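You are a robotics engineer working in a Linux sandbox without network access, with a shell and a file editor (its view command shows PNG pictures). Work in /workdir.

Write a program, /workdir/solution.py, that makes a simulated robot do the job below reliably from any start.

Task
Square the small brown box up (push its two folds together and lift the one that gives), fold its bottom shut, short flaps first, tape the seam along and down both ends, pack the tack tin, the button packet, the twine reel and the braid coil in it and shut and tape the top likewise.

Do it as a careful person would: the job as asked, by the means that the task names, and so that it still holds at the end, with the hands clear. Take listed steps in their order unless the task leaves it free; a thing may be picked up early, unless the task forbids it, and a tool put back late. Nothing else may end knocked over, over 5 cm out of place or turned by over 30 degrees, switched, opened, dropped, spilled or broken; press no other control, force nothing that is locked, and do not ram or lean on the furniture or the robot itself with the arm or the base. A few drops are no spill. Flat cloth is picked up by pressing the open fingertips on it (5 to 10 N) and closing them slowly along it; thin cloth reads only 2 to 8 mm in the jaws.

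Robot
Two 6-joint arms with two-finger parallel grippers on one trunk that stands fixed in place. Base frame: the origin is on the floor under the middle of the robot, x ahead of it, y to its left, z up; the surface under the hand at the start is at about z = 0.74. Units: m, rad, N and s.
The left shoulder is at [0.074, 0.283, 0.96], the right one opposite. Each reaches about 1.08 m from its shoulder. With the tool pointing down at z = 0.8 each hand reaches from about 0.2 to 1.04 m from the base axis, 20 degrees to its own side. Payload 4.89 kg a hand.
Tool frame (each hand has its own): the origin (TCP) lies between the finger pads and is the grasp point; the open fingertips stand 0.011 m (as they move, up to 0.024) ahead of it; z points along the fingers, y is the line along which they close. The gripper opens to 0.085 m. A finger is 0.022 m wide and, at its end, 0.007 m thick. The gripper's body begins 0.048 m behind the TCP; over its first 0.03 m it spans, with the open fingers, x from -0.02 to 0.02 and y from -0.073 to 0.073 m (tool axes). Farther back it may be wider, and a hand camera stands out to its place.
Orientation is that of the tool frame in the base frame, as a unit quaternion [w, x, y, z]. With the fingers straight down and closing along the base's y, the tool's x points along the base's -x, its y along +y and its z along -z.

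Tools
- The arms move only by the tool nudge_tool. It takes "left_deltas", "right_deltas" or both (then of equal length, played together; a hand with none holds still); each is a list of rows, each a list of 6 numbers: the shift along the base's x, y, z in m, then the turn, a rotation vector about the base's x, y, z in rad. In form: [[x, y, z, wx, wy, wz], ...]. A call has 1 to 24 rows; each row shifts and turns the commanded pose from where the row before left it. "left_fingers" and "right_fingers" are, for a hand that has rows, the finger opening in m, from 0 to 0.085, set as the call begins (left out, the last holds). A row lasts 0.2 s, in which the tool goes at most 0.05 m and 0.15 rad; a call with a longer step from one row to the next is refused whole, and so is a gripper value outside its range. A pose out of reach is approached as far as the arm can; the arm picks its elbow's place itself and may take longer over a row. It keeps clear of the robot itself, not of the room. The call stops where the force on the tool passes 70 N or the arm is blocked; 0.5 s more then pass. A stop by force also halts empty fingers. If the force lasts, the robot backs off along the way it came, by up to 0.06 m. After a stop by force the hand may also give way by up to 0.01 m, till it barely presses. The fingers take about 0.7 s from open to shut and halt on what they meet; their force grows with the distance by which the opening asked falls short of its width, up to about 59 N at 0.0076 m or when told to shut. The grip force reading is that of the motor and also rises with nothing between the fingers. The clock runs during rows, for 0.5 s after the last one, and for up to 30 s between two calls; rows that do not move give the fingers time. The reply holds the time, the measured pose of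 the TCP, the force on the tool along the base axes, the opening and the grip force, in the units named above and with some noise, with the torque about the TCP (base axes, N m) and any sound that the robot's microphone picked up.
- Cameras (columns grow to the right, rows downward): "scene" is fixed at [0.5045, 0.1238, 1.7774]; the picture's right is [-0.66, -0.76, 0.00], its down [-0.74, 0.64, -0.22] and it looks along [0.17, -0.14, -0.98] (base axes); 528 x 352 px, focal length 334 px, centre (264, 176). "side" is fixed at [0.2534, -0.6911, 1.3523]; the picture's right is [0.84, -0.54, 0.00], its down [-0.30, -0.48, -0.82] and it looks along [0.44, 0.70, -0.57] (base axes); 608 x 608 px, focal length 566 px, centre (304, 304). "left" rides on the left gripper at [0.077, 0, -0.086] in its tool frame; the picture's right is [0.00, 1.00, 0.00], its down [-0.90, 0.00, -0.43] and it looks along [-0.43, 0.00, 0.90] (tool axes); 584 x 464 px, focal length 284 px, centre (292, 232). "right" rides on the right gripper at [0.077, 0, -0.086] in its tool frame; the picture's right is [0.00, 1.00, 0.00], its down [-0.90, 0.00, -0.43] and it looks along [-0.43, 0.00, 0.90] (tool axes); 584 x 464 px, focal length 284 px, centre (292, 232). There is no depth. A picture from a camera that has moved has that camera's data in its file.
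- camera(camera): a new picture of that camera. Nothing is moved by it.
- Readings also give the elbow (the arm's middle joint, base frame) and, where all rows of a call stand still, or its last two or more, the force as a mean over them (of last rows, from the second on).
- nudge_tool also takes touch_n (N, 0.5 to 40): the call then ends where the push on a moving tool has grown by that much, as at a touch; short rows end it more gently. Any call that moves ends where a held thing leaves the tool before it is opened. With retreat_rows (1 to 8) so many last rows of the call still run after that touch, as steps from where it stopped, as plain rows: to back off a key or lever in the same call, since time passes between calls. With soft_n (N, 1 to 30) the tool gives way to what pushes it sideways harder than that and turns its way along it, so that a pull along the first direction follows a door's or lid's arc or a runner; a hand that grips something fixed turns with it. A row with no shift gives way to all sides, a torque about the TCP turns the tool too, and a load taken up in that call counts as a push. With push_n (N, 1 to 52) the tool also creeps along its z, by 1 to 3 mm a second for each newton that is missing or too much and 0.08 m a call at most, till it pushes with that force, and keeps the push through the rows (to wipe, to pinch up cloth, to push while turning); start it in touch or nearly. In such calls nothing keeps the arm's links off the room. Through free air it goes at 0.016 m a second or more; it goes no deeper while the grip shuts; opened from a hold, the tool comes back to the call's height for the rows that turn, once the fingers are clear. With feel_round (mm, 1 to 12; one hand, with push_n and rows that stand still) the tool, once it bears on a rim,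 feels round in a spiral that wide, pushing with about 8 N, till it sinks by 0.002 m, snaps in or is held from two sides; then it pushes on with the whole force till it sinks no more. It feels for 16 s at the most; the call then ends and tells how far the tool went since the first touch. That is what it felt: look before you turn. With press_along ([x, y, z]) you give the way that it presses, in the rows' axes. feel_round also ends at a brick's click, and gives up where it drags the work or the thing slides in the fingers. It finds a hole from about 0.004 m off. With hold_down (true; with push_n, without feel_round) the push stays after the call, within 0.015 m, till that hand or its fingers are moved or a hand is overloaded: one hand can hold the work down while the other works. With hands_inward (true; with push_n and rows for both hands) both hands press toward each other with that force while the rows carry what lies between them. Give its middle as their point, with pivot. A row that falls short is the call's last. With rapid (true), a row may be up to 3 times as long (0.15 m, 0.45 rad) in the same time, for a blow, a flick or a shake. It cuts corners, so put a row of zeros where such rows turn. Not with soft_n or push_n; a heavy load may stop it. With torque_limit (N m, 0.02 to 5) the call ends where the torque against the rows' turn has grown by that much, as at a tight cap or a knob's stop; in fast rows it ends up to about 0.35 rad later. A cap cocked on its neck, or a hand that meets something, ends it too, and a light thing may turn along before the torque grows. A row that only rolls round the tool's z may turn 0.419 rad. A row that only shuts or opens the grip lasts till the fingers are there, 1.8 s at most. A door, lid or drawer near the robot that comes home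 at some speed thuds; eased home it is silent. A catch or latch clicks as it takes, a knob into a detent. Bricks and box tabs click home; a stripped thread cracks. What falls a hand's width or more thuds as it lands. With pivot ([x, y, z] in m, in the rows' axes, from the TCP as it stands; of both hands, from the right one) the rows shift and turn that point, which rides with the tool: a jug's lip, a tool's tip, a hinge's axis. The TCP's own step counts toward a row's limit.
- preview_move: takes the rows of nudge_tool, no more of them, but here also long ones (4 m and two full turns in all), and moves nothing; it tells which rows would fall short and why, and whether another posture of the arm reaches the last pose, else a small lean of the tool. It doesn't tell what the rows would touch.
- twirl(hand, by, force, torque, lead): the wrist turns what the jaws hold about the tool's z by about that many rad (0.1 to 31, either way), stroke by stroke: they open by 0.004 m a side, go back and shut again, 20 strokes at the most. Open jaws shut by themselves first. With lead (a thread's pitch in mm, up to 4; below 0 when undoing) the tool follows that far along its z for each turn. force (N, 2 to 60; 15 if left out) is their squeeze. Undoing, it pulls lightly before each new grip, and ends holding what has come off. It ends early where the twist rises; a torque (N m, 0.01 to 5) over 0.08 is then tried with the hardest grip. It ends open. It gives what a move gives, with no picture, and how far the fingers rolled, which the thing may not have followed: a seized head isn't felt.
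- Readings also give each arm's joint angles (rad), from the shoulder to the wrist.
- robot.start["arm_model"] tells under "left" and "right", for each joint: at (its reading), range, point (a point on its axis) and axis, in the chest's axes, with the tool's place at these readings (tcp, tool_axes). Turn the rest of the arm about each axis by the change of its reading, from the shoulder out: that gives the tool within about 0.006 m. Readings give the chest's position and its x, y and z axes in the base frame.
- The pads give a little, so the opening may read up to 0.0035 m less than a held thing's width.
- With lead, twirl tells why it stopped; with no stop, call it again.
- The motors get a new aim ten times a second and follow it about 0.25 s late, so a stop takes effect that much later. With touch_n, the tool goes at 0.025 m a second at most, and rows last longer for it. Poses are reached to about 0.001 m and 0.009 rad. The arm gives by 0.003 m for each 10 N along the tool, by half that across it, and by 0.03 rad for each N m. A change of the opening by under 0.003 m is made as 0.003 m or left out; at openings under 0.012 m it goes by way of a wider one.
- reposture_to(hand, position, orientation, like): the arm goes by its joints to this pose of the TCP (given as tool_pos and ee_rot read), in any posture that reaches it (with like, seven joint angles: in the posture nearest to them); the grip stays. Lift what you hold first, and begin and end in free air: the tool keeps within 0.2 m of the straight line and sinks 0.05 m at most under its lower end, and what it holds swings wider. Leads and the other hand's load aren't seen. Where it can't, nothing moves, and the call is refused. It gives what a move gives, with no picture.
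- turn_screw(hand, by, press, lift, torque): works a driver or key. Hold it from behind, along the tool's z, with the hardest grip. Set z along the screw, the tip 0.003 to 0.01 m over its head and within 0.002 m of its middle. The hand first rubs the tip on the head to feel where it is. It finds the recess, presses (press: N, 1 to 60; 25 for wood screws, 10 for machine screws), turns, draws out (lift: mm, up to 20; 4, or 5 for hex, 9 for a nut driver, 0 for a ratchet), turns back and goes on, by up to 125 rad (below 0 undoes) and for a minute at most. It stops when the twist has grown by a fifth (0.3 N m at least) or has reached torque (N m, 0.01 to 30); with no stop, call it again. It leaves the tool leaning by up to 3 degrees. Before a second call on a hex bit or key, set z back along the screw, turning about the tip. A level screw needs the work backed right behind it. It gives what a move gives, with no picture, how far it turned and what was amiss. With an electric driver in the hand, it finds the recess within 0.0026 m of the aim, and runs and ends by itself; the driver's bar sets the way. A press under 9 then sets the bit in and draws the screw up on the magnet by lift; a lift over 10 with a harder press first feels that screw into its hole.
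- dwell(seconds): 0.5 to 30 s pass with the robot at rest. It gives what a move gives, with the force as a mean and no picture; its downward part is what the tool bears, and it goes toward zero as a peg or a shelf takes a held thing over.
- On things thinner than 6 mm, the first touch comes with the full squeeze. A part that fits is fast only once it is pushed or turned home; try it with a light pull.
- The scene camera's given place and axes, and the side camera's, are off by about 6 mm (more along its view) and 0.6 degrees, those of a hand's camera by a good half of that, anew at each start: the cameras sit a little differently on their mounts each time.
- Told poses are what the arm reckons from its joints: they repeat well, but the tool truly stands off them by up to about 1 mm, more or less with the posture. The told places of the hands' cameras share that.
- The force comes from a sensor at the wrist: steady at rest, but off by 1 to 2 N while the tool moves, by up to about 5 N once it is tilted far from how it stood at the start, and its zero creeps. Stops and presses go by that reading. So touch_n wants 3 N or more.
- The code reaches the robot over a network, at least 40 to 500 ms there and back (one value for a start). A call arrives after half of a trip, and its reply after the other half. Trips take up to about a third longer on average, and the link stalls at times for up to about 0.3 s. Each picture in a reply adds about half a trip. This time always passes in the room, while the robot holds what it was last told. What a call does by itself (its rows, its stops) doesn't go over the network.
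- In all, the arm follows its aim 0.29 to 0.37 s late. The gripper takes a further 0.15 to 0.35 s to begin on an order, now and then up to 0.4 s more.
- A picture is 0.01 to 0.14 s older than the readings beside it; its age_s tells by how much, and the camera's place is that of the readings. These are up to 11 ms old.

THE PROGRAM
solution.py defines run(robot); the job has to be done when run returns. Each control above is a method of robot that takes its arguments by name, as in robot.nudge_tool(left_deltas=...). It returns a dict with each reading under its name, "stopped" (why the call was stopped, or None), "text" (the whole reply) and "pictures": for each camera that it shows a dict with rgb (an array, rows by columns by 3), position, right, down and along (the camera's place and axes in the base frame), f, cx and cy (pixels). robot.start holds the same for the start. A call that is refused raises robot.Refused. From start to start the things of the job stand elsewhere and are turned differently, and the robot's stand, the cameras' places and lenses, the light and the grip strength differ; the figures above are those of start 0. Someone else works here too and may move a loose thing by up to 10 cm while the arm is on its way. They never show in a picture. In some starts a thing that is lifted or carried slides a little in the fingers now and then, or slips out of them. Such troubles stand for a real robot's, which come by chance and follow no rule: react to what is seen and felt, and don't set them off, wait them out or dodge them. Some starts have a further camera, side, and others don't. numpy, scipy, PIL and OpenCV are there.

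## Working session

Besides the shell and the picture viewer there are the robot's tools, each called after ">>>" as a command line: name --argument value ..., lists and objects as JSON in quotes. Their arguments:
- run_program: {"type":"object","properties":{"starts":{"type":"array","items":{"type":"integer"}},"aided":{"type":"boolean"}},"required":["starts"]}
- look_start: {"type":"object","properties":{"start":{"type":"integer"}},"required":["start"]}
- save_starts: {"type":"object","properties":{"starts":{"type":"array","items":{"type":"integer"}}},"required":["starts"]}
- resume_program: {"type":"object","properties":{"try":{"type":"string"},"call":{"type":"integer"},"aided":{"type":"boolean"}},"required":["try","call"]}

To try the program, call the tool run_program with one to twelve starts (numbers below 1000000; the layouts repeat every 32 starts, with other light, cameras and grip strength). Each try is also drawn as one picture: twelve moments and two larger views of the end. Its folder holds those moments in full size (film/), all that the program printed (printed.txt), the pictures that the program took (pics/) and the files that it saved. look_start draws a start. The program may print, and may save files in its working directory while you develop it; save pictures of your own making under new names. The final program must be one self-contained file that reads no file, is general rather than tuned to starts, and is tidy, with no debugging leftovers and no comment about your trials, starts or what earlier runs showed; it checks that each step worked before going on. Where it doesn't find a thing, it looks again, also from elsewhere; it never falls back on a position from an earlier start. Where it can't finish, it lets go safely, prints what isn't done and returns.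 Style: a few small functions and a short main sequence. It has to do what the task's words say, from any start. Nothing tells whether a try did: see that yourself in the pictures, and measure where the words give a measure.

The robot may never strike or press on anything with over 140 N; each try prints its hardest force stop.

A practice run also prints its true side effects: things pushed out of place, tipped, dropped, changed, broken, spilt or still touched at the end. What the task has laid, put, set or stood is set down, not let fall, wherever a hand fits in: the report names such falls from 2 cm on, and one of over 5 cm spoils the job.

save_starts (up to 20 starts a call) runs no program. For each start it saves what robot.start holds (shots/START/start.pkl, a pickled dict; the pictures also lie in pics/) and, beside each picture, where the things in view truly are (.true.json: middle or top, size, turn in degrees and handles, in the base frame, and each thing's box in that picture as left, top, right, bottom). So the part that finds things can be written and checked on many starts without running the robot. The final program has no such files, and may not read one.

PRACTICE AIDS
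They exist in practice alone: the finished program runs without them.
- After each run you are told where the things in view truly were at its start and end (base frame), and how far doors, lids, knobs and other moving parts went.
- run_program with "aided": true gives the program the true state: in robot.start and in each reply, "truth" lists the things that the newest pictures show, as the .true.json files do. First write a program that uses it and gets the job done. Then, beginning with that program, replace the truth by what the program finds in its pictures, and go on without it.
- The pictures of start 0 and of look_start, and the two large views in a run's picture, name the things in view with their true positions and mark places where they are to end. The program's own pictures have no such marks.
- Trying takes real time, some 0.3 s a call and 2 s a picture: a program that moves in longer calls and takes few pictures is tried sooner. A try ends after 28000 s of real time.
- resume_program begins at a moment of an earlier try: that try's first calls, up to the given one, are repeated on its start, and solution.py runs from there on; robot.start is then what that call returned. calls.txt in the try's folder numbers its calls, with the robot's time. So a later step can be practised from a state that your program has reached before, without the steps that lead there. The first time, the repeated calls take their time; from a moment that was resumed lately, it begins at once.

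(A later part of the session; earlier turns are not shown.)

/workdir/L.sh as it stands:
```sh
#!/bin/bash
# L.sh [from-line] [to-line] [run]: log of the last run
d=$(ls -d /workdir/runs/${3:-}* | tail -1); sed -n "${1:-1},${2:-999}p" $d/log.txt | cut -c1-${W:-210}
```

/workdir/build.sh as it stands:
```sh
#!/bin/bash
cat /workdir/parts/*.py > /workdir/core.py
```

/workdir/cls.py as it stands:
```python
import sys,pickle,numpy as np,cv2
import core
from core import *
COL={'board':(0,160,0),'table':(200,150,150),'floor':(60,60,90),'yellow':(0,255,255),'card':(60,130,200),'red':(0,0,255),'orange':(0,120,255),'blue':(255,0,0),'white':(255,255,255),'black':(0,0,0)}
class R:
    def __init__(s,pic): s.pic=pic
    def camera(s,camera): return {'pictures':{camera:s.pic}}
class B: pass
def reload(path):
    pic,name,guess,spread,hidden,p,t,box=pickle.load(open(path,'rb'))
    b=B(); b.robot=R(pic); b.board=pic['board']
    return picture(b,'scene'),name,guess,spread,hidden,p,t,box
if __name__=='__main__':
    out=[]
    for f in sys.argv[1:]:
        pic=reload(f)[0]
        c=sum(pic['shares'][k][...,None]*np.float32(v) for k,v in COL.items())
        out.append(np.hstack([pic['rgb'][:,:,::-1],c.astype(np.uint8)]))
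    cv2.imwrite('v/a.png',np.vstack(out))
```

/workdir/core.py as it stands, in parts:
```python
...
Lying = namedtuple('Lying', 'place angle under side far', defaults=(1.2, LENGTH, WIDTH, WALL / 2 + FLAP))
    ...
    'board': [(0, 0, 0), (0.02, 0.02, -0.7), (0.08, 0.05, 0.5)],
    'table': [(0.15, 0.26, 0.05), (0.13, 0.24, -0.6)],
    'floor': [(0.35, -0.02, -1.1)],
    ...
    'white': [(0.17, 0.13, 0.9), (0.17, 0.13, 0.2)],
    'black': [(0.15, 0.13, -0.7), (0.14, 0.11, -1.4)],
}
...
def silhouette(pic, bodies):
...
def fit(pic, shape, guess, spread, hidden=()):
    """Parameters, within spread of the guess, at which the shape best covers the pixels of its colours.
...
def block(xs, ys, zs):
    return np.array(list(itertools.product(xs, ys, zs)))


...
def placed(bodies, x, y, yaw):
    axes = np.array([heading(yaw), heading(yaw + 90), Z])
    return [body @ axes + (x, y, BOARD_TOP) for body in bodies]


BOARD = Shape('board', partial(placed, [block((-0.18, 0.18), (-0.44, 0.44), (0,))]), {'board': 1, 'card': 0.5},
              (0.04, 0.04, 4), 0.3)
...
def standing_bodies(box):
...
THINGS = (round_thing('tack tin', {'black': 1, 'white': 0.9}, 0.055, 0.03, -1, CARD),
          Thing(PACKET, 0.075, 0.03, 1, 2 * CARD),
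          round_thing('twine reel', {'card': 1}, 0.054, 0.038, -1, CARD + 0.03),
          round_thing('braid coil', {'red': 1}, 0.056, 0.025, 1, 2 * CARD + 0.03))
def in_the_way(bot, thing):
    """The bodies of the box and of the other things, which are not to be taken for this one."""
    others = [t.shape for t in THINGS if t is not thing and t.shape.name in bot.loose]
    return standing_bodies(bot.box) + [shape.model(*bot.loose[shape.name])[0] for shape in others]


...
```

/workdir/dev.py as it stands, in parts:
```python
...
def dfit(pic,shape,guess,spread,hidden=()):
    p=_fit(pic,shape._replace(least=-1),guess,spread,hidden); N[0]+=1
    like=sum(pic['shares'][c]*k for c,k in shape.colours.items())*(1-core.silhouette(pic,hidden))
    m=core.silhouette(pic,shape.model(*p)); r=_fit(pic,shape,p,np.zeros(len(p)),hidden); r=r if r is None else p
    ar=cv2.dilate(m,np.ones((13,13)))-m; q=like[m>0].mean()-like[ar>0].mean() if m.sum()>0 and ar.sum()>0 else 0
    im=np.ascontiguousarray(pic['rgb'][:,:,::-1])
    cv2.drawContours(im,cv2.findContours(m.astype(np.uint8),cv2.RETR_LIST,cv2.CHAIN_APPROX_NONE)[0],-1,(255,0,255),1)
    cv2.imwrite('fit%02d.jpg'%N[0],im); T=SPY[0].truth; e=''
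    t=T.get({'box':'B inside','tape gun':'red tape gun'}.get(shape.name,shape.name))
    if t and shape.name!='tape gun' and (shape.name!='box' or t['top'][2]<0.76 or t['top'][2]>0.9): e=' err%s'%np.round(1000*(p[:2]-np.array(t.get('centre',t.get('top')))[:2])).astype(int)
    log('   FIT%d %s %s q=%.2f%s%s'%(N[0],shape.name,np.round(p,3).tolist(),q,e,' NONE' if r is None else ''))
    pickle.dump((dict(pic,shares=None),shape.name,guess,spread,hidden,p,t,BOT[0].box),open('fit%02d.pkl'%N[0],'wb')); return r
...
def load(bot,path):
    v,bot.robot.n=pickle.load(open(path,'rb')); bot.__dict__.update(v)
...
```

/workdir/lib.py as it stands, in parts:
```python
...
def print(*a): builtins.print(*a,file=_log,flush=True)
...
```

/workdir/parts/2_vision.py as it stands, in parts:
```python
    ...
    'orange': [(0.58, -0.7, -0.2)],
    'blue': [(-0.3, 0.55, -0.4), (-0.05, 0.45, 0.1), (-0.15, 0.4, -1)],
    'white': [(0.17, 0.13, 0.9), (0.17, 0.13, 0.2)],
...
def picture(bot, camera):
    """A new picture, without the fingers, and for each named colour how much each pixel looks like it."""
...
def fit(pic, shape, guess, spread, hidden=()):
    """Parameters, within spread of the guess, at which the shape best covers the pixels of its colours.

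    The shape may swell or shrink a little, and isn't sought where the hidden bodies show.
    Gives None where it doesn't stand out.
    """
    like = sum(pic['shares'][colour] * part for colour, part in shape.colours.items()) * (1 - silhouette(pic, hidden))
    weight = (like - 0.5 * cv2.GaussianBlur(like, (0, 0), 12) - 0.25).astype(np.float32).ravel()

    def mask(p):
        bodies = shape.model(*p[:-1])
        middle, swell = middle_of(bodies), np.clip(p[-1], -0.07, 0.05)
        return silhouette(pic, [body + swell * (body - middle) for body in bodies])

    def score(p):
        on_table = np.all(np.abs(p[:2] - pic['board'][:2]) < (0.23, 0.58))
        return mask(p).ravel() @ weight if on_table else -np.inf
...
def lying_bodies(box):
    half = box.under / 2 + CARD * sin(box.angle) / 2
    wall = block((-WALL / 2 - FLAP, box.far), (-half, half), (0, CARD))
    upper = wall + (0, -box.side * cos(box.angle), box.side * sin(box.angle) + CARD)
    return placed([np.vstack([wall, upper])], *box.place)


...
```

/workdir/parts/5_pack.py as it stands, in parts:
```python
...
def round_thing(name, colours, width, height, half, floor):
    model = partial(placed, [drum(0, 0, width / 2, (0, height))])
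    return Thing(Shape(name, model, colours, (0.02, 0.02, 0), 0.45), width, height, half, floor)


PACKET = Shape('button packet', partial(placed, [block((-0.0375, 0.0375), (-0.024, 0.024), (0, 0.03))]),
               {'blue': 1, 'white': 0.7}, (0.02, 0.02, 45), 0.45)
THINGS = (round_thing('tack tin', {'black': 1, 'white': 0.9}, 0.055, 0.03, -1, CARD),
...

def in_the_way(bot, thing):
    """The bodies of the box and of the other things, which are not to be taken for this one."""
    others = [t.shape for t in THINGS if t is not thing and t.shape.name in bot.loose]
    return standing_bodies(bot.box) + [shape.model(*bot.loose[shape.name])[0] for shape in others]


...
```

View /workdir/v/a.png

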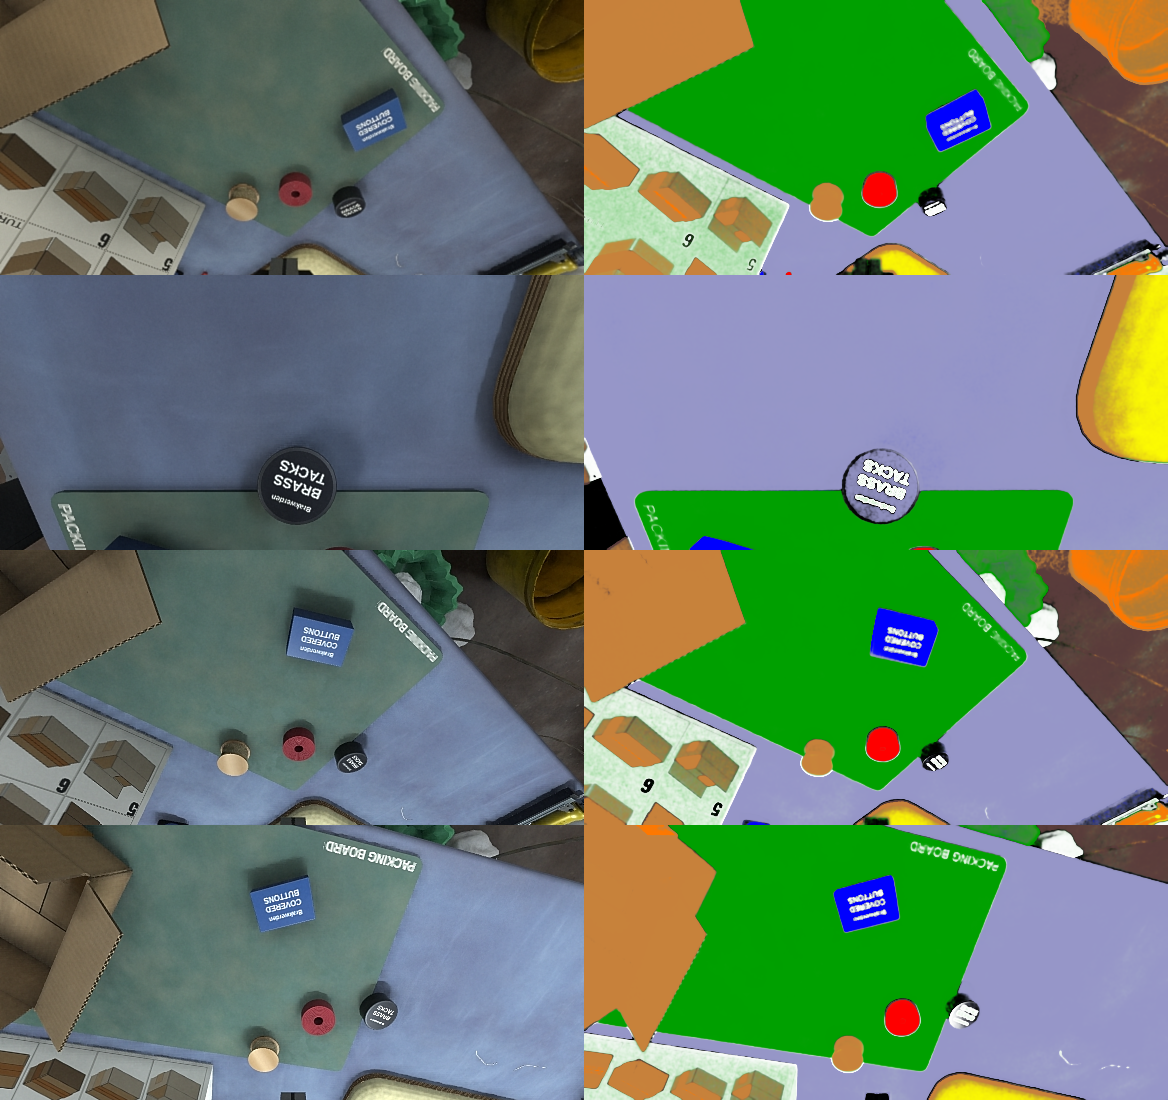

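```bash
cd /workdir && cat bench2.py | head -40; python3 - <<'E'
import json,glob,numpy as np
for i in range(0,32,3):
    T={}
    for f in glob.glob('shots/%d/pics/*.true.json'%i):
        d=json.load(open(f)); d=d if isinstance(d,list) else d.get('things',d)
        for x in d: T[x['name']]=x
    b=np.array(T['packing board']['centre'])
    if i==0: print([n for n in T if 'box' not in n])
    print(i,b[:2],[(n[:8],np.round(np.array(x['centre'])-b,2)[:2].tolist(),x.get('size'),x.get('yaw')) for n,x in T.items() if 'leaf' in n or 'instr' in n or 'card' in n or 'sheet' in n])
E
python3 - <<'E'
import sys; sys.path.insert(0,'/workdir')
import pickle,cv2,numpy as np,core
from core import *
def tones(f):
    pic=pickle.load(open(f,'rb'))[0]
    rgb = cv2.GaussianBlur(pic['rgb'].astype(np.float32), (0, 0), 0.8)
    tone = np.log(rgb + 4) @ np.float32([[1, 0, 0], [-1, -1, 1], [0, 1, 0]])
    ob = tone[silhouette(pic, BOARD.model(*pic['board'])) > 0]; w=ob[:,0]+ob[:,1]
    return tone-np.median(ob[w<np.percentile(w,15)+.1],axis=0)
t=tones('/workdir/runs/048_start0/fit30.pkl')
for n,(x,y) in dict(lid=(270,215),lid2=(320,230),rim=(297,174),shadow=(320,165),table=(200,100),tab2=(450,150)).items(): print(n,t[y-1:y+2,x-1:x+2].mean((0,1)).round(2))
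t=tones('/workdir/runs/048_start21/fit22.pkl')
for n,(x,y) in dict(lid=(368,192),lid2=(390,190),side=(378,171),shadow=(395,168),table=(450,100),leaf=(100,240)).items(): print(n,t[y-1:y+2,x-1:x+2].mean((0,1)).round(2))
E
```

```text
import sys,cls,core,numpy as np
from core import *
np.set_printoptions(precision=3,suppress=True,linewidth=200)
SH={s.name:s for s in [GUN,FLAT,BOARD]+[t.shape for t in THINGS]}
for f in sys.argv[1:]:
    pic,name,guess,spread,hidden,p,t,box=cls.reload(f)
    if name not in SH: continue
    a=fit(pic,SH[name],guess,spread,hidden)
    print(f[5:],name,p,a,t and t.get('centre'))
['tack tin', 'button packet', 'twine reel', 'braid coil', 'packing board']
0 [ 0.73 -0.18] []
lid [ 0.13  0.24 -0.96]
lid2 [ 0.11  0.21 -0.81]
rim [ 0.13  0.18 -0.47]
shadow [ 0.07  0.3  -0.15]
table [0.1  0.29 0.11]
tab2 [0.09 0.29 0.17]
lid [0.16 0.14 0.  ]
lid2 [ 0.18  0.11 -0.03]
side [ 0.07  0.19 -1.39]
shadow [0.1  0.27 0.01]
table [0.11 0.28 0.21]
leaf [0.19 0.05 0.3 ]Traceback (most recent call last):
  File "<stdin>", line 7, in <module>
KeyError: 'packing board'
```

```bash
cd /workdir && python3 - <<'E'
p='parts/2_vision.py'; s=open(p).read()
s=s.replace("'table': [(0.15, 0.26, 0.05), (0.13, 0.24, -0.6)],","'table': [(0.12, 0.28, 0.15), (0.1, 0.28, -0.3)],")
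s=s.replace("'black': [(0.15, 0.13, -0.7), (0.14, 0.11, -1.4)],","'black': [(0.15, 0.13, -0.6), (0.13, 0.23, -0.9), (0.12, 0.15, -1.4)],")
open(p,'w').write(s)
p='parts/5_pack.py'; s=open(p).read()
s=s.replace('''"""The bodies of the box and of the other things, which are not to be taken for this one."""''','''"""The bodies of the box, the leaflet and the other things, which are not to be taken for this one."""''')
s=s.replace('''    return standing_bodies(bot.box) + [''','''    leaflet = placed([block((0.205, 0.35), (-0.35, 0.32), (0, 0.3))], *bot.board)
    return standing_bodies(bot.box) + leaflet + [''')
open(p,'w').write(s)
E
./build.sh; cat > bench3.py <<'E'
"""refit saved item pictures; prints those that are off or weak"""
import sys,glob,cls,core,pickle,numpy as np
from core import *
np.set_printoptions(precision=3,suppress=True,linewidth=200)
SH={t.shape.name:t.shape for t in THINGS}; R={}
def quality(pic,shape,p,hidden):
    like=sum(pic['shares'][c]*k for c,k in shape.colours.items())*(1-silhouette(pic,hidden))
    m=silhouette(pic,shape.model(*p)); ar=cv2.dilate(m,np.ones((13,13)))-m
    return like[m>0].mean()-like[ar>0].mean() if m.sum() else 0
seen=set()
for f in sorted(sum([glob.glob('runs/%s*/fit*.pkl'%a) for a in sys.argv[1:]],[])):
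    raw=pickle.load(open(f,'rb'))
    if raw[1] not in SH or not raw[6]: continue
    key=(f[:18],raw[1],tuple(np.round(raw[0]['position'],2)))
    if key in seen: continue
    seen.add(key)
    pic,name,guess,spread,hidden,p,t,box=cls.reload(f)
    hidden=list(hidden)+placed([block((0.205, 0.35), (-0.35, 0.32), (0, 0.3))], *pic['board'])
    a=fit(pic,SH[name]._replace(least=-1),guess,spread,hidden); q=quality(pic,SH[name],a,hidden); e=1000*(a[:2]-t['centre'][:2])
    R.setdefault(name,[]).append((q,np.hypot(*e)))
    if q<0.55 or np.hypot(*e)>6: print(f[5:],name,'q=%.2f'%q,e.round(),spread[0])
for k,v in R.items(): v=np.array(v); print(k,len(v),'q min %.2f med %.2f  err med %.1f max %.1f'%(v[:,0].min(),np.median(v[:,0]),np.median(v[:,1]),v[:,1].max()))
E
python3 bench3.py 045 047 048
```

```text
045_start16/fit11.pkl button packet q=0.49 [0. 1.] 0.02
047_start6/fit07.pkl button packet q=0.57 [3. 5.] 0.26
047_start6/fit13.pkl braid coil q=0.86 [6. 6.] 0.26
048_start0/fit21.pkl button packet q=0.49 [2. 0.] 0.02
048_start0/fit33.pkl tack tin q=0.85 [ 0. -6.] 0.02
048_start3/fit20.pkl button packet q=0.45 [2. 2.] 0.02
048_start3/fit21.pkl tack tin q=0.50 [-190.   30.] 0.26
048_start8/fit20.pkl button packet q=0.48 [-3. -1.] 0.02
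048_start8/fit30.pkl button packet q=0.48 [-3. -1.] 0.14
048_start8/fit33.pkl button packet q=0.41 [-13.   9.] 0.14
048_start8/fit34.pkl button packet q=0.52 [-2. -3.] 0.02
048_start8/fit38.pkl button packet q=0.48 [ 0. -0.] 0.02
button packet 26 q min 0.41 med 0.62  err med 1.8 max 15.4
tack tin 25 q min 0.50 med 0.73  err med 2.8 max 192.0
twine reel 23 q min 0.73 med 0.90  err med 1.9 max 4.6
braid coil 26 q min 0.83 med 0.90  err med 2.3 max 8.4
```

```bash
cd /workdir && W=200 ./L.sh 236 275 048_start8 | grep -v ' cam$' | cut -c1-190; echo; W=200 ./L.sh 316 346 048_start3| grep -v ' cam$' | cut -c1-190
```

```text
   FIT29 box [0.699, -0.318, 58.438, -58.5] q=0.89 err[-2  2]
== step 9 pack the button packet from call 196
197 t534 pack:990 |r [.647 .088 1.092] F[-1 -1 0]
   FIT30 button packet [0.749, 0.176, 9.844] q=0.54 err[-3 -1]
199 t538 take:941 |r [.519 -.441 1.111] F[0 0 0]
200 t542 take:942 |l [.747 .175 .874] F[0 0 0] w84.8 g0
   FIT31 button packet [0.753, 0.175, 9.141] q=0.72 err[ 1 -2]
202 t544 take:946 |l [.751 .174 .815] F[0 0 0] packet[.728 .212 .755]/171/0
203 t546 take:947 |l [.751 .174 .775] F[0 0 0] packet[.707 .24 .755]/171/0
204 t549 take:949 |l [.751 .174 .775] F[0 0 0] w69.9 g0
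!! Trouble: the button packet is not in the fingers
205 t551 back_off:1010 |r [.52 -.44 1.14] F[0 0 0]
206 t552 back_off:1006 |l [.751 .174 .766] F[0 0 0]
207 t554 back_off:1007 |l [.751 .174 .766] F[0 0 0] w84.8 g0
208 t556 back_off:1010 |l [.751 .174 .796] F[0 0 0]
209 t560 back_off:1014 |l [.696 .162 1.036] F[0 1 0]
210 t563 back_off:1015 |l [.52 .44 1.11] F[0 0 0]
211 t564 back_off:1014 |r [.52 -.44 1.15] F[-1 0 -1]
212 t565 back_off:1015 |r [.52 -.44 1.11] F[-1 0 0]
213 t567 persist:1025 |r [.566 -.339 1.159] F[-1 0 0]
   FIT32 box [0.699, -0.318, 58.281, -57.562] q=0.90 err[-2  2]
215 t572 pack:990 |r [.651 .087 1.092] F[-1 0 0]
   FIT33 button packet [0.704, 0.237, -9.141] q=0.59 err[-3 -3]
217 t574 pack:990 |r [.61 .14 1.092] F[0 0 -1]
   FIT34 button packet [0.705, 0.237, -9.844] q=0.56 err[-2 -3]
219 t578 take:941 |r [.52 -.44 1.11] F[0 0 0]
220 t582 take:942 |l [.706 .236 .873] F[0 0 0] w84.8 g0
   FIT35 button packet [0.708, 0.24, -9.844] q=0.78 err[1 0]
222 t584 take:946 |l [.709 .239 .812] F[0 1 0]
223 t587 take:947 |l [.708 .238 .773] F[0 0 0]
224 t589 take:949 |l [.708 .239 .774] F[0 0 2] w73.6 g18
225 t591 take:952 |l [.709 .238 .833] F[0 0 -1] packet[.709 .24 .814]/170/0
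226 t593 bring_near:970 |l [.666 .058 .833] F[0 1 0] STOP stopped in row 9 (left hand): the held thing left the tool; the commanded pose is now the measured one packet[.679 .112 .761]/160/0
!! Trouble: it slipped out of the fingers

262 t759 take:942 |l [.879 .043 .996] F[-1 0 1] w78.8 g0
263 t761 take:942 |l [.963 .046 .876] F[-2 -1 1]
   FIT41 braid coil [0.995, 0.044, 0.062] q=0.84 err[-2  0]
265 t763 take:946 |l [.977 .044 .817] F[-2 0 2]
266 t766 take:947 |l [.989 .044 .777] F[-2 -1 1]
267 t769 take:949 |l [.989 .044 .777] F[-2 -1 2] w55.6 g18
268 t771 take:952 |l [.97 .044 .837] F[-2 -1 1] STOP stopped in row 5 (left hand): the held thing left the tool; the commanded pose is now the measured one coil[.981 .042 .758]/-58/0
!! Trouble: it slipped out of the fingers
269 t773 back_off:1010 |r [.519 -.44 1.139] F[0 1 0]
270 t775 back_off:1010 |l [.971 .044 .866] F[-2 -1 0]
271 t778 back_off:1014 |l [.892 .042 1.035] F[-1 -1 1]
272 t784 back_off:1015 |l [.52 .441 1.11] F[0 0 0]
273 t785 back_off:1014 |r [.519 -.44 1.15] F[0 1 0]
274 t786 back_off:1015 |r [.52 -.44 1.11] F[0 1 0]
275 t788 persist:1025 |r [.661 -.381 1.159] F[0 1 0]
   FIT42 box [0.795, -0.373, 59.688, -59.25] q=0.85 err[2 1]
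277 t794 pack:990 |r [.873 -.016 1.089] F[0 2 0]
   FIT43 braid coil [0.983, 0.043, 0.062] q=0.91 err[2 1]
279 t798 take:941 |r [.52 -.44 1.11] F[-1 2 0]
280 t804 take:942 |l [.93 .03 .906] F[-2 -1 1] w78.0 g0
281 t806 take:942 |l [.951 .033 .876] F[-3 -1 1]
   FIT44 braid coil [0.979, 0.041, 0.062] q=0.86 err[-2 -1]
283 t808 take:946 |l [.963 .038 .817] F[-2 -1 2] coil[.978 .033 .758]/-58/0
284 t811 take:947 |l [.972 .041 .788] F[-2 0 2] TOUCH coil[.964 -.021 .758]/-55/0
!! Trouble: the fingers met the braid coil from above
285 t813 back_off:1010 |r [.52 -.44 1.141] F[0 2 0]
286 t815 back_off:1010 |l [.972 .04 .817] F[-2 -1 1]
```

```bash
cd /workdir && python3 cls.py runs/048_start3/fit{20,21}.pkl runs/048_start8/fit33.pkl; python3 - <<'E'
import sys; sys.path.insert(0,'/workdir')
import pickle,cv2,numpy as np,core,glob
from core import *
np.set_printoptions(precision=2,suppress=True,linewidth=200)
def tones(pic):
    rgb = cv2.GaussianBlur(pic['rgb'].astype(np.float32), (0, 0), 0.8)
    tone = np.log(rgb + 4) @ np.float32([[1, 0, 0], [-1, -1, 1], [0, 1, 0]])
    ob = tone[silhouette(pic, BOARD.model(*pic['board'])) > 0]; w=ob[:,0]+ob[:,1]
    return tone-np.median(ob[w<np.percentile(w,15)+.1],axis=0)
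from scipy.cluster.vq import kmeans2
D={'button packet':[],'tack tin':[],'table':[],'board':[]}; SH={t.shape.name:t.shape for t in THINGS}
for f in glob.glob('/workdir/runs/04[578]*/fit*.pkl'):
    pic,name,guess,spread,hidden,p,t,box=pickle.load(open(f,'rb'))
    if name in D and t and np.hypot(*(p[:2]-t['centre'][:2]))<0.005:
        T=tones(pic); m=silhouette(pic,SH[name].model(*p)); v=T[cv2.erode(m,np.ones((5,5)))>0]; D[name].append(v[np.random.choice(len(v),300)])
        if name=='tack tin':
            tb=silhouette(pic,placed([block((-.2,.15),(.5,.57),(0,))],*pic['board']))*(1-cv2.dilate(m,np.ones((5,5)))); v=T[tb>0]
            if len(v)>300: D['table'].append(v[np.random.choice(len(v),300)])
            ring=cv2.dilate(m,np.ones((25,25)))-cv2.dilate(m,np.ones((7,7))); v=T[ring>0]; D['board'].append(v[np.random.choice(len(v),300)])
for k,v in D.items():
    v=np.vstack(v)*[1,1,.2]; c,l=kmeans2(v,7,seed=1,minit='++'); print(k,' '.join('%s%d%%'%(c[i]/[1,1,.2],100*(l==i).mean()) for i in np.argsort(c[:,1])))
E
```

```text
button packet [0.18 0.09 0.77]13% [0.13 0.18 0.68]19% [0.09 0.26 0.4 ]17% [0.01 0.36 0.05]9% [-0.1   0.45 -1.  ]16% [-0.1   0.48 -0.15]11% [-0.24  0.56 -0.23]12%
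tack tin [ 0.01  0.02 -1.3 ]4% [ 0.08  0.1  -1.31]7% [0.17 0.12 0.26]21% [ 0.11  0.12 -0.75]4% [0.16 0.14 0.75]26% [ 0.15  0.16 -0.4 ]20% [ 0.14  0.2  -0.93]14%
table [ 0.21  0.06 -1.72]0% [ 0.19  0.1  -0.93]0% [0.13 0.26 0.08]11% [0.1  0.27 0.18]18% [0.11 0.29 0.14]34% [0.09 0.29 0.17]15% [0.12 0.3  0.11]18%
board [ 0.02 -0.   -0.45]7% [ 0.04  0.   -0.05]22% [-0.01  0.01 -0.14]15% [0.01 0.02 0.02]19% [ 0.29  0.1  -0.99]0% [ 0.12  0.25 -0.39]5% [0.1  0.28 0.09]29%
```

View /workdir/v/a.png

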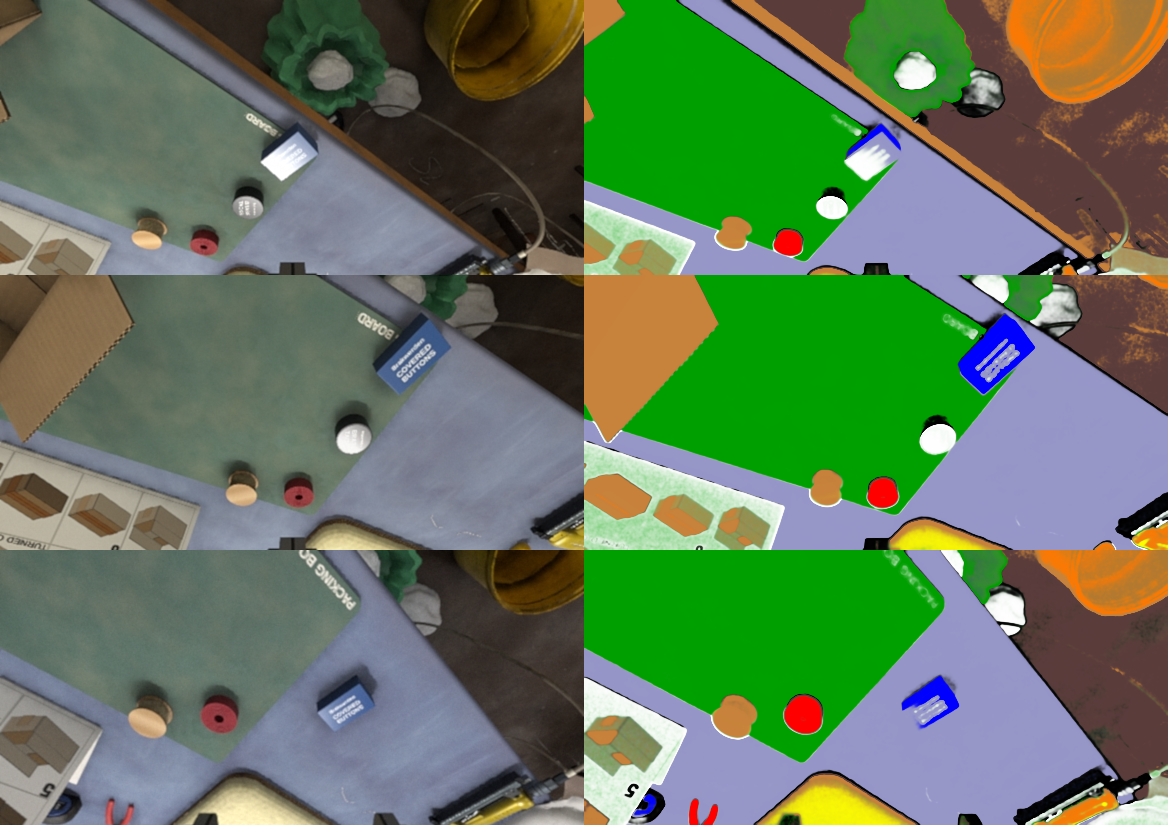

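```bash
cd /workdir && python3 - <<'E'
p='parts/2_vision.py'; s=open(p).read()
s=s.replace("'blue': [(-0.3, 0.55, -0.4), (-0.05, 0.45, 0.1), (-0.15, 0.4, -1)],","'blue': [(-0.25, 0.55, -0.3), (-0.02, 0.4, 0.1), (-0.1, 0.45, -1), (0.07, 0.29, 0.6)],")
s=s.replace("'table': [(0.12, 0.28, 0.15), (0.1, 0.28, -0.3)],","'table': [(0.11, 0.28, 0.15), (0.11, 0.27, -0.35)],")
s=s.replace("""    like = sum(pic['shares'][colour] * part for colour, part in shape.colours.items()) * (1 - silhouette(pic, hidden))
""","""    like = sum(pic['shares'][colour] * part for colour, part in shape.colours.items())
    like = cv2.morphologyEx(like, cv2.MORPH_CLOSE, np.ones((5, 5))) * (1 - silhouette(pic, hidden))
""")
open(p,'w').write(s)
p='parts/5_pack.py'; s=open(p).read()
s=s.replace('''"""The bodies of the box, the leaflet and the other things, which are not to be taken for this one."""''','''"""What is not to be taken for this thing: the box, the leaflet, the floor and the other things."""''')
s=s.replace('''    leaflet = placed([block((0.205, 0.35), (-0.35, 0.32), (0, 0.3))], *bot.board)
    return standing_bodies(bot.box) + leaflet + [''','''    return standing_bodies(bot.box) + placed(SURROUNDINGS, *bot.board) + [''')
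s=s.replace('''

def in_the_way''','''
SURROUNDINGS = [block((0.205, 0.35), (-0.35, 0.32), (0, 0.3)), block((-0.35, -0.22), (0, 0.75), (0,))]


def in_the_way''').replace("))\n\nSURR","))\nSURR")
s=s.replace("{'blue': 1, 'white': 0.7}","{'blue': 1, 'white': 0.8}")
open(p,'w').write(s)
s=open('bench3.py').read()
s=s.replace("placed([block((0.205, 0.35), (-0.35, 0.32), (0, 0.3))], *pic['board'])","placed(SURROUNDINGS,*pic['board'])")
s=s.replace("like=sum(pic['shares'][c]*k for c,k in shape.colours.items())*(1-silhouette(pic,hidden))","like=cv2.morphologyEx(sum(pic['shares'][c]*k for c,k in shape.colours.items()),cv2.MORPH_CLOSE,np.ones((5,5)))*(1-silhouette(pic,hidden))")
s=s.replace("for k,v in R.items()","""if 'shots' in sys.argv:
  import json
  for i in range(32):
    st=pickle.load(open('shots/%d/start.pkl'%i,'rb')); T={}
    for f in glob.glob('shots/%d/pics/*.true.json'%i):
        d=json.load(open(f)); T.update({x['name']:x for x in (d if isinstance(d,list) else d.get('things',d))})
    b=cls.B(); b.robot=cls.R(st['pictures']['scene']); b.board=np.array([.8,-.2,0]); b.board=fit(picture(b,'scene'),BOARD,b.board,(.16,.28,0))
    if b.board is None: print(i,'no board'); continue
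    for cam in('left','right'):
        b.robot=cls.R(dict(st['pictures'][cam],rgb=st['pictures'][cam]['rgb'][:275])); pic=picture(b,'scene')
        for name,sh in SH.items():
            if name not in T: continue
            t=T[name]; m=silhouette(pic,sh.model(*t['centre'][:2],t['yaw']))
            if m.sum()<300 or m[[0,-1]].sum()+m[:,[0,-1]].sum()>0: continue
            hidden=placed(SURROUNDINGS,*b.board)+[SH[n].model(*T[n]['centre'][:2],T[n]['yaw'])[0] for n in ['button packet'] if n!=name and n in T]+[lying_bodies(Lying((*T['small brown box inside']['top'][:2],0)))[0]+(0.04,0,0)]
            a=fit(pic,sh._replace(least=-1),b.board+(0,.3,0),(.26,.26,2*sh.step[2]),hidden); q=quality(pic,sh,a,hidden); e=1000*(a[:2]-t['centre'][:2])
            R.setdefault('S '+name,[]).append((q,np.hypot(*e)))
            if q<0.55 or np.hypot(*e)>9: print(i,cam,name,'q=%.2f'%q,e.round())
for k,v in R.items()""")
open('bench3.py','w').write(s)
s=open('dev.py').read()
s=s.replace("like=sum(pic['shares'][c]*k for c,k in shape.colours.items())*(1-core.silhouette(pic,hidden))","like=cv2.morphologyEx(sum(pic['shares'][c]*k for c,k in shape.colours.items()),cv2.MORPH_CLOSE,np.ones((5,5)))*(1-core.silhouette(pic,hidden))")
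open('dev.py','w').write(s)
E
./build.sh; time python3 bench3.py 045 047 048 shots
```

```text
047_start6/fit07.pkl button packet q=0.68 [3. 5.] 0.26
047_start6/fit13.pkl braid coil q=0.86 [6. 6.] 0.26
048_start0/fit33.pkl tack tin q=0.86 [ 0. -6.] 0.02
24 right tack tin q=0.77 [-2. -9.]
29 right tack tin q=0.71 [ 2. 11.]
button packet 26 q min 0.68 med 0.82  err med 2.0 max 6.3
tack tin 25 q min 0.70 med 0.75  err med 3.0 max 6.4
twine reel 23 q min 0.73 med 0.91  err med 1.9 max 4.6
braid coil 26 q min 0.83 med 0.90  err med 2.3 max 8.4
S tack tin 22 q min 0.70 med 0.76  err med 4.6 max 11.7
S button packet 12 q min 0.75 med 0.89  err med 2.8 max 7.8
S braid coil 1 q min 0.97 med 0.97  err med 5.7 max 5.7
real	0m56.366s
user	0m54.485s
sys	0m1.904s
```

```bash
cd /workdir && sed -i 's/(0.02, 0.02, 0), 0.45)/(0.02, 0.02, 0), 0.55)/; s/(0.02, 0.02, 45), 0.45)/(0.02, 0.02, 45), 0.55)/' parts/5_pack.py && ./build.sh && cat bench.py | head -30; python3 bench.py runs/048_start{0,8}/fit{0,1}*.pkl 2>&1 | cut -c1-150 | tail -24;  python3 bench2.py runs/048_start{0,3}/fit0*.pkl runs/048_start{0,3}/fit1[0-5].pkl | cut -c1-120
```

```text
"""re-fit saved pictures: python3 bench.py name glob..."""
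import sys,glob,time,pickle,numpy as np,cv2,core,cls
from core import *
np.set_printoptions(precision=3,suppress=True,linewidth=200)
def boxshape(box):
    bodies, free = (standing_bodies, 'long') if isinstance(box, Box) else (lying_bodies, 'angle')
    flat = free == 'angle' and box.angle < 10
    return Shape('box', lambda x,y,yaw,a: bodies(box._replace(place=np.array([x,y,yaw]),**{free:a})), {'card': 1}, (0.03, 0.03, 10, 0 if flat or (free=="long" and box.long==0) else 12), 0.62)
if __name__=='__main__':
  for f in sys.argv[1:]:
    pic,name,guess,spread,hidden,p,t,box=cls.reload(f)
    if name!='box' or not isinstance(box,Box): continue
    sh=boxshape(box)._replace(least=-1); tr=np.array([*t['top'][:2],t['yaw']+90])
    t0=time.time(); a=fit(pic,sh,guess,spread); t1=time.time()-t0
    b=fit(pic,sh,np.r_[tr,guess[3]],np.zeros(4))
    e=lambda q:np.round(np.r_[(q[:2]-tr[:2])*1000,q[2]-tr[2],q[3]],1)
    print(f[5:],e(p),e(a),e(b),'%.1fs'%t1)
048_start0/fit10.pkl [ 8.9 -2.7  0.8  0. ] [ 8.9 -2.7  0.8  0. ] [10.3 -2.8  1.7  0. ] 0.5s
048_start0/fit11.pkl [ 2.  1. -1.  0.] [ 2.  1. -1.  0.] [ 1.9  0.9 -0.8  0. ] 0.5s
048_start0/fit12.pkl [ 2.4  0.  -1.   0. ] [ 2.4  0.  -1.   0. ] [ 2.3  0.  -0.9  0. ] 0.4s
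048_start0/fit13.pkl [ 2.6  0.8 -0.2 49.6] [ 2.6  0.3 -0.1 49.2] [ 2.3  0.   0.2 49.6] 0.5s
048_start0/fit16.pkl [ 1.6  0.3 -0.9 82.1] [ 1.6  0.3 -0.9 82.1] [ 2.3  0.  -0.8 82.7] 0.5s
048_start0/fit18.pkl [   1.8    0.1 -180.     0. ] [   1.8    0.1 -180.     0. ] [ 1.9  0.  -0.2  0. ] 0.5s
048_start0/fit19.pkl [   3.8    3.1 -179.6  -61.9] [   3.8    3.1 -179.6  -61.9] [  1.9   0.5   0.5 -56.6] 0.4s
048_start8/fit09.pkl [ 5.3 -1.9  0.5  0. ] [ 5.3 -1.9  0.5  0. ] [ 4.7 -1.9  0.3  0. ] 0.4s
048_start8/fit10.pkl [-0.7  0.9 -0.7  0. ] [-0.7  0.9 -0.7  0. ] [-0.9  1.4 -0.8  0. ] 0.5s
048_start8/fit11.pkl [ 0.3 -0.1 -0.1  0. ] [ 0.3 -0.1 -0.1  0. ] [ 0.   0.  -0.3  0. ] 0.3s
048_start8/fit12.pkl [ 1.1  0.2 -0.4 48.1] [ 1.1  0.2 -0.4 48.1] [ 1.9  0.  -0.6 47.3] 0.5s
048_start8/fit15.pkl [ 2.1 -0.3 -1.  81.8] [ 2.1 -0.3 -1.  81.8] [ 1.9  0.  -0.9 81.8] 0.5s
048_start8/fit17.pkl [  -3.9    2.3 -179.6    0. ] [  -3.9    2.3 -179.6    0. ] [-3.8  2.3  0.5  0. ] 0.5s
048_start8/fit18.pkl [  -1.6    2.8 -179.6  -60.8] [  -1.6    2.8 -179.6  -60.8] [ -0.9   1.9   0.6 -59.2] 0.5s
048_start0/fit01.pkl board [ 0.733 -0.176  0.062] [ 0.732 -0.173  0.125] None
048_start0/fit02.pkl flat box [ 0.699 -0.172  4.75 ] [ 0.699 -0.172  4.75 ] None
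048_start0/fit03.pkl flat box [ 0.699 -0.17   4.438] [ 0.699 -0.17   4.438] None
048_start0/fit04.pkl flat box [ 0.695 -0.167  4.438] [ 0.695 -0.167  4.438] None
048_start0/fit05.pkl flat box [ 0.706 -0.167  4.594] [ 0.706 -0.167  4.594] None
048_start0/fit06.pkl board [ 0.732 -0.182 -0.188] [ 0.732 -0.182 -0.188] None
048_start0/fit07.pkl flat box [ 0.701 -0.162  4.828] [ 0.701 -0.162  4.828] None
048_start3/fit01.pkl board [ 0.884 -0.312 -0.5  ] [ 0.884 -0.312 -0.5  ] None
048_start3/fit02.pkl flat box [ 0.875 -0.259 -0.031] [ 0.875 -0.259 -0.031] None
048_start3/fit03.pkl flat box [ 0.876 -0.259 -0.031] [ 0.876 -0.259 -0.031] None
048_start3/fit04.pkl flat box [ 0.876 -0.26  -0.344] [ 0.876 -0.26  -0.344] None
048_start3/fit05.pkl board [ 0.879 -0.33   0.062] [ 0.879 -0.33   0.062] None
048_start3/fit06.pkl flat box [ 0.875 -0.255  0.594] [ 0.875 -0.255  0.594] None
048_start0/fit14.pkl tape gun [ 0.872 -0.556 -0.188] [ 0.872 -0.556 -0.188] [0.728, -0.505, 0.775]
048_start0/fit15.pkl tape gun [ 0.869 -0.559 -0.812] [ 0.869 -0.559 -0.812] [0.728, -0.505, 0.775]
048_start3/fit13.pkl tape gun [ 1.021 -0.704  0.062] [ 1.021 -0.704  0.062] [0.878, -0.655, 0.775]
048_start3/fit14.pkl tape gun [ 1.016 -0.708 -1.188] [ 1.016 -0.709 -1.344] [0.878, -0.655, 0.775]
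```

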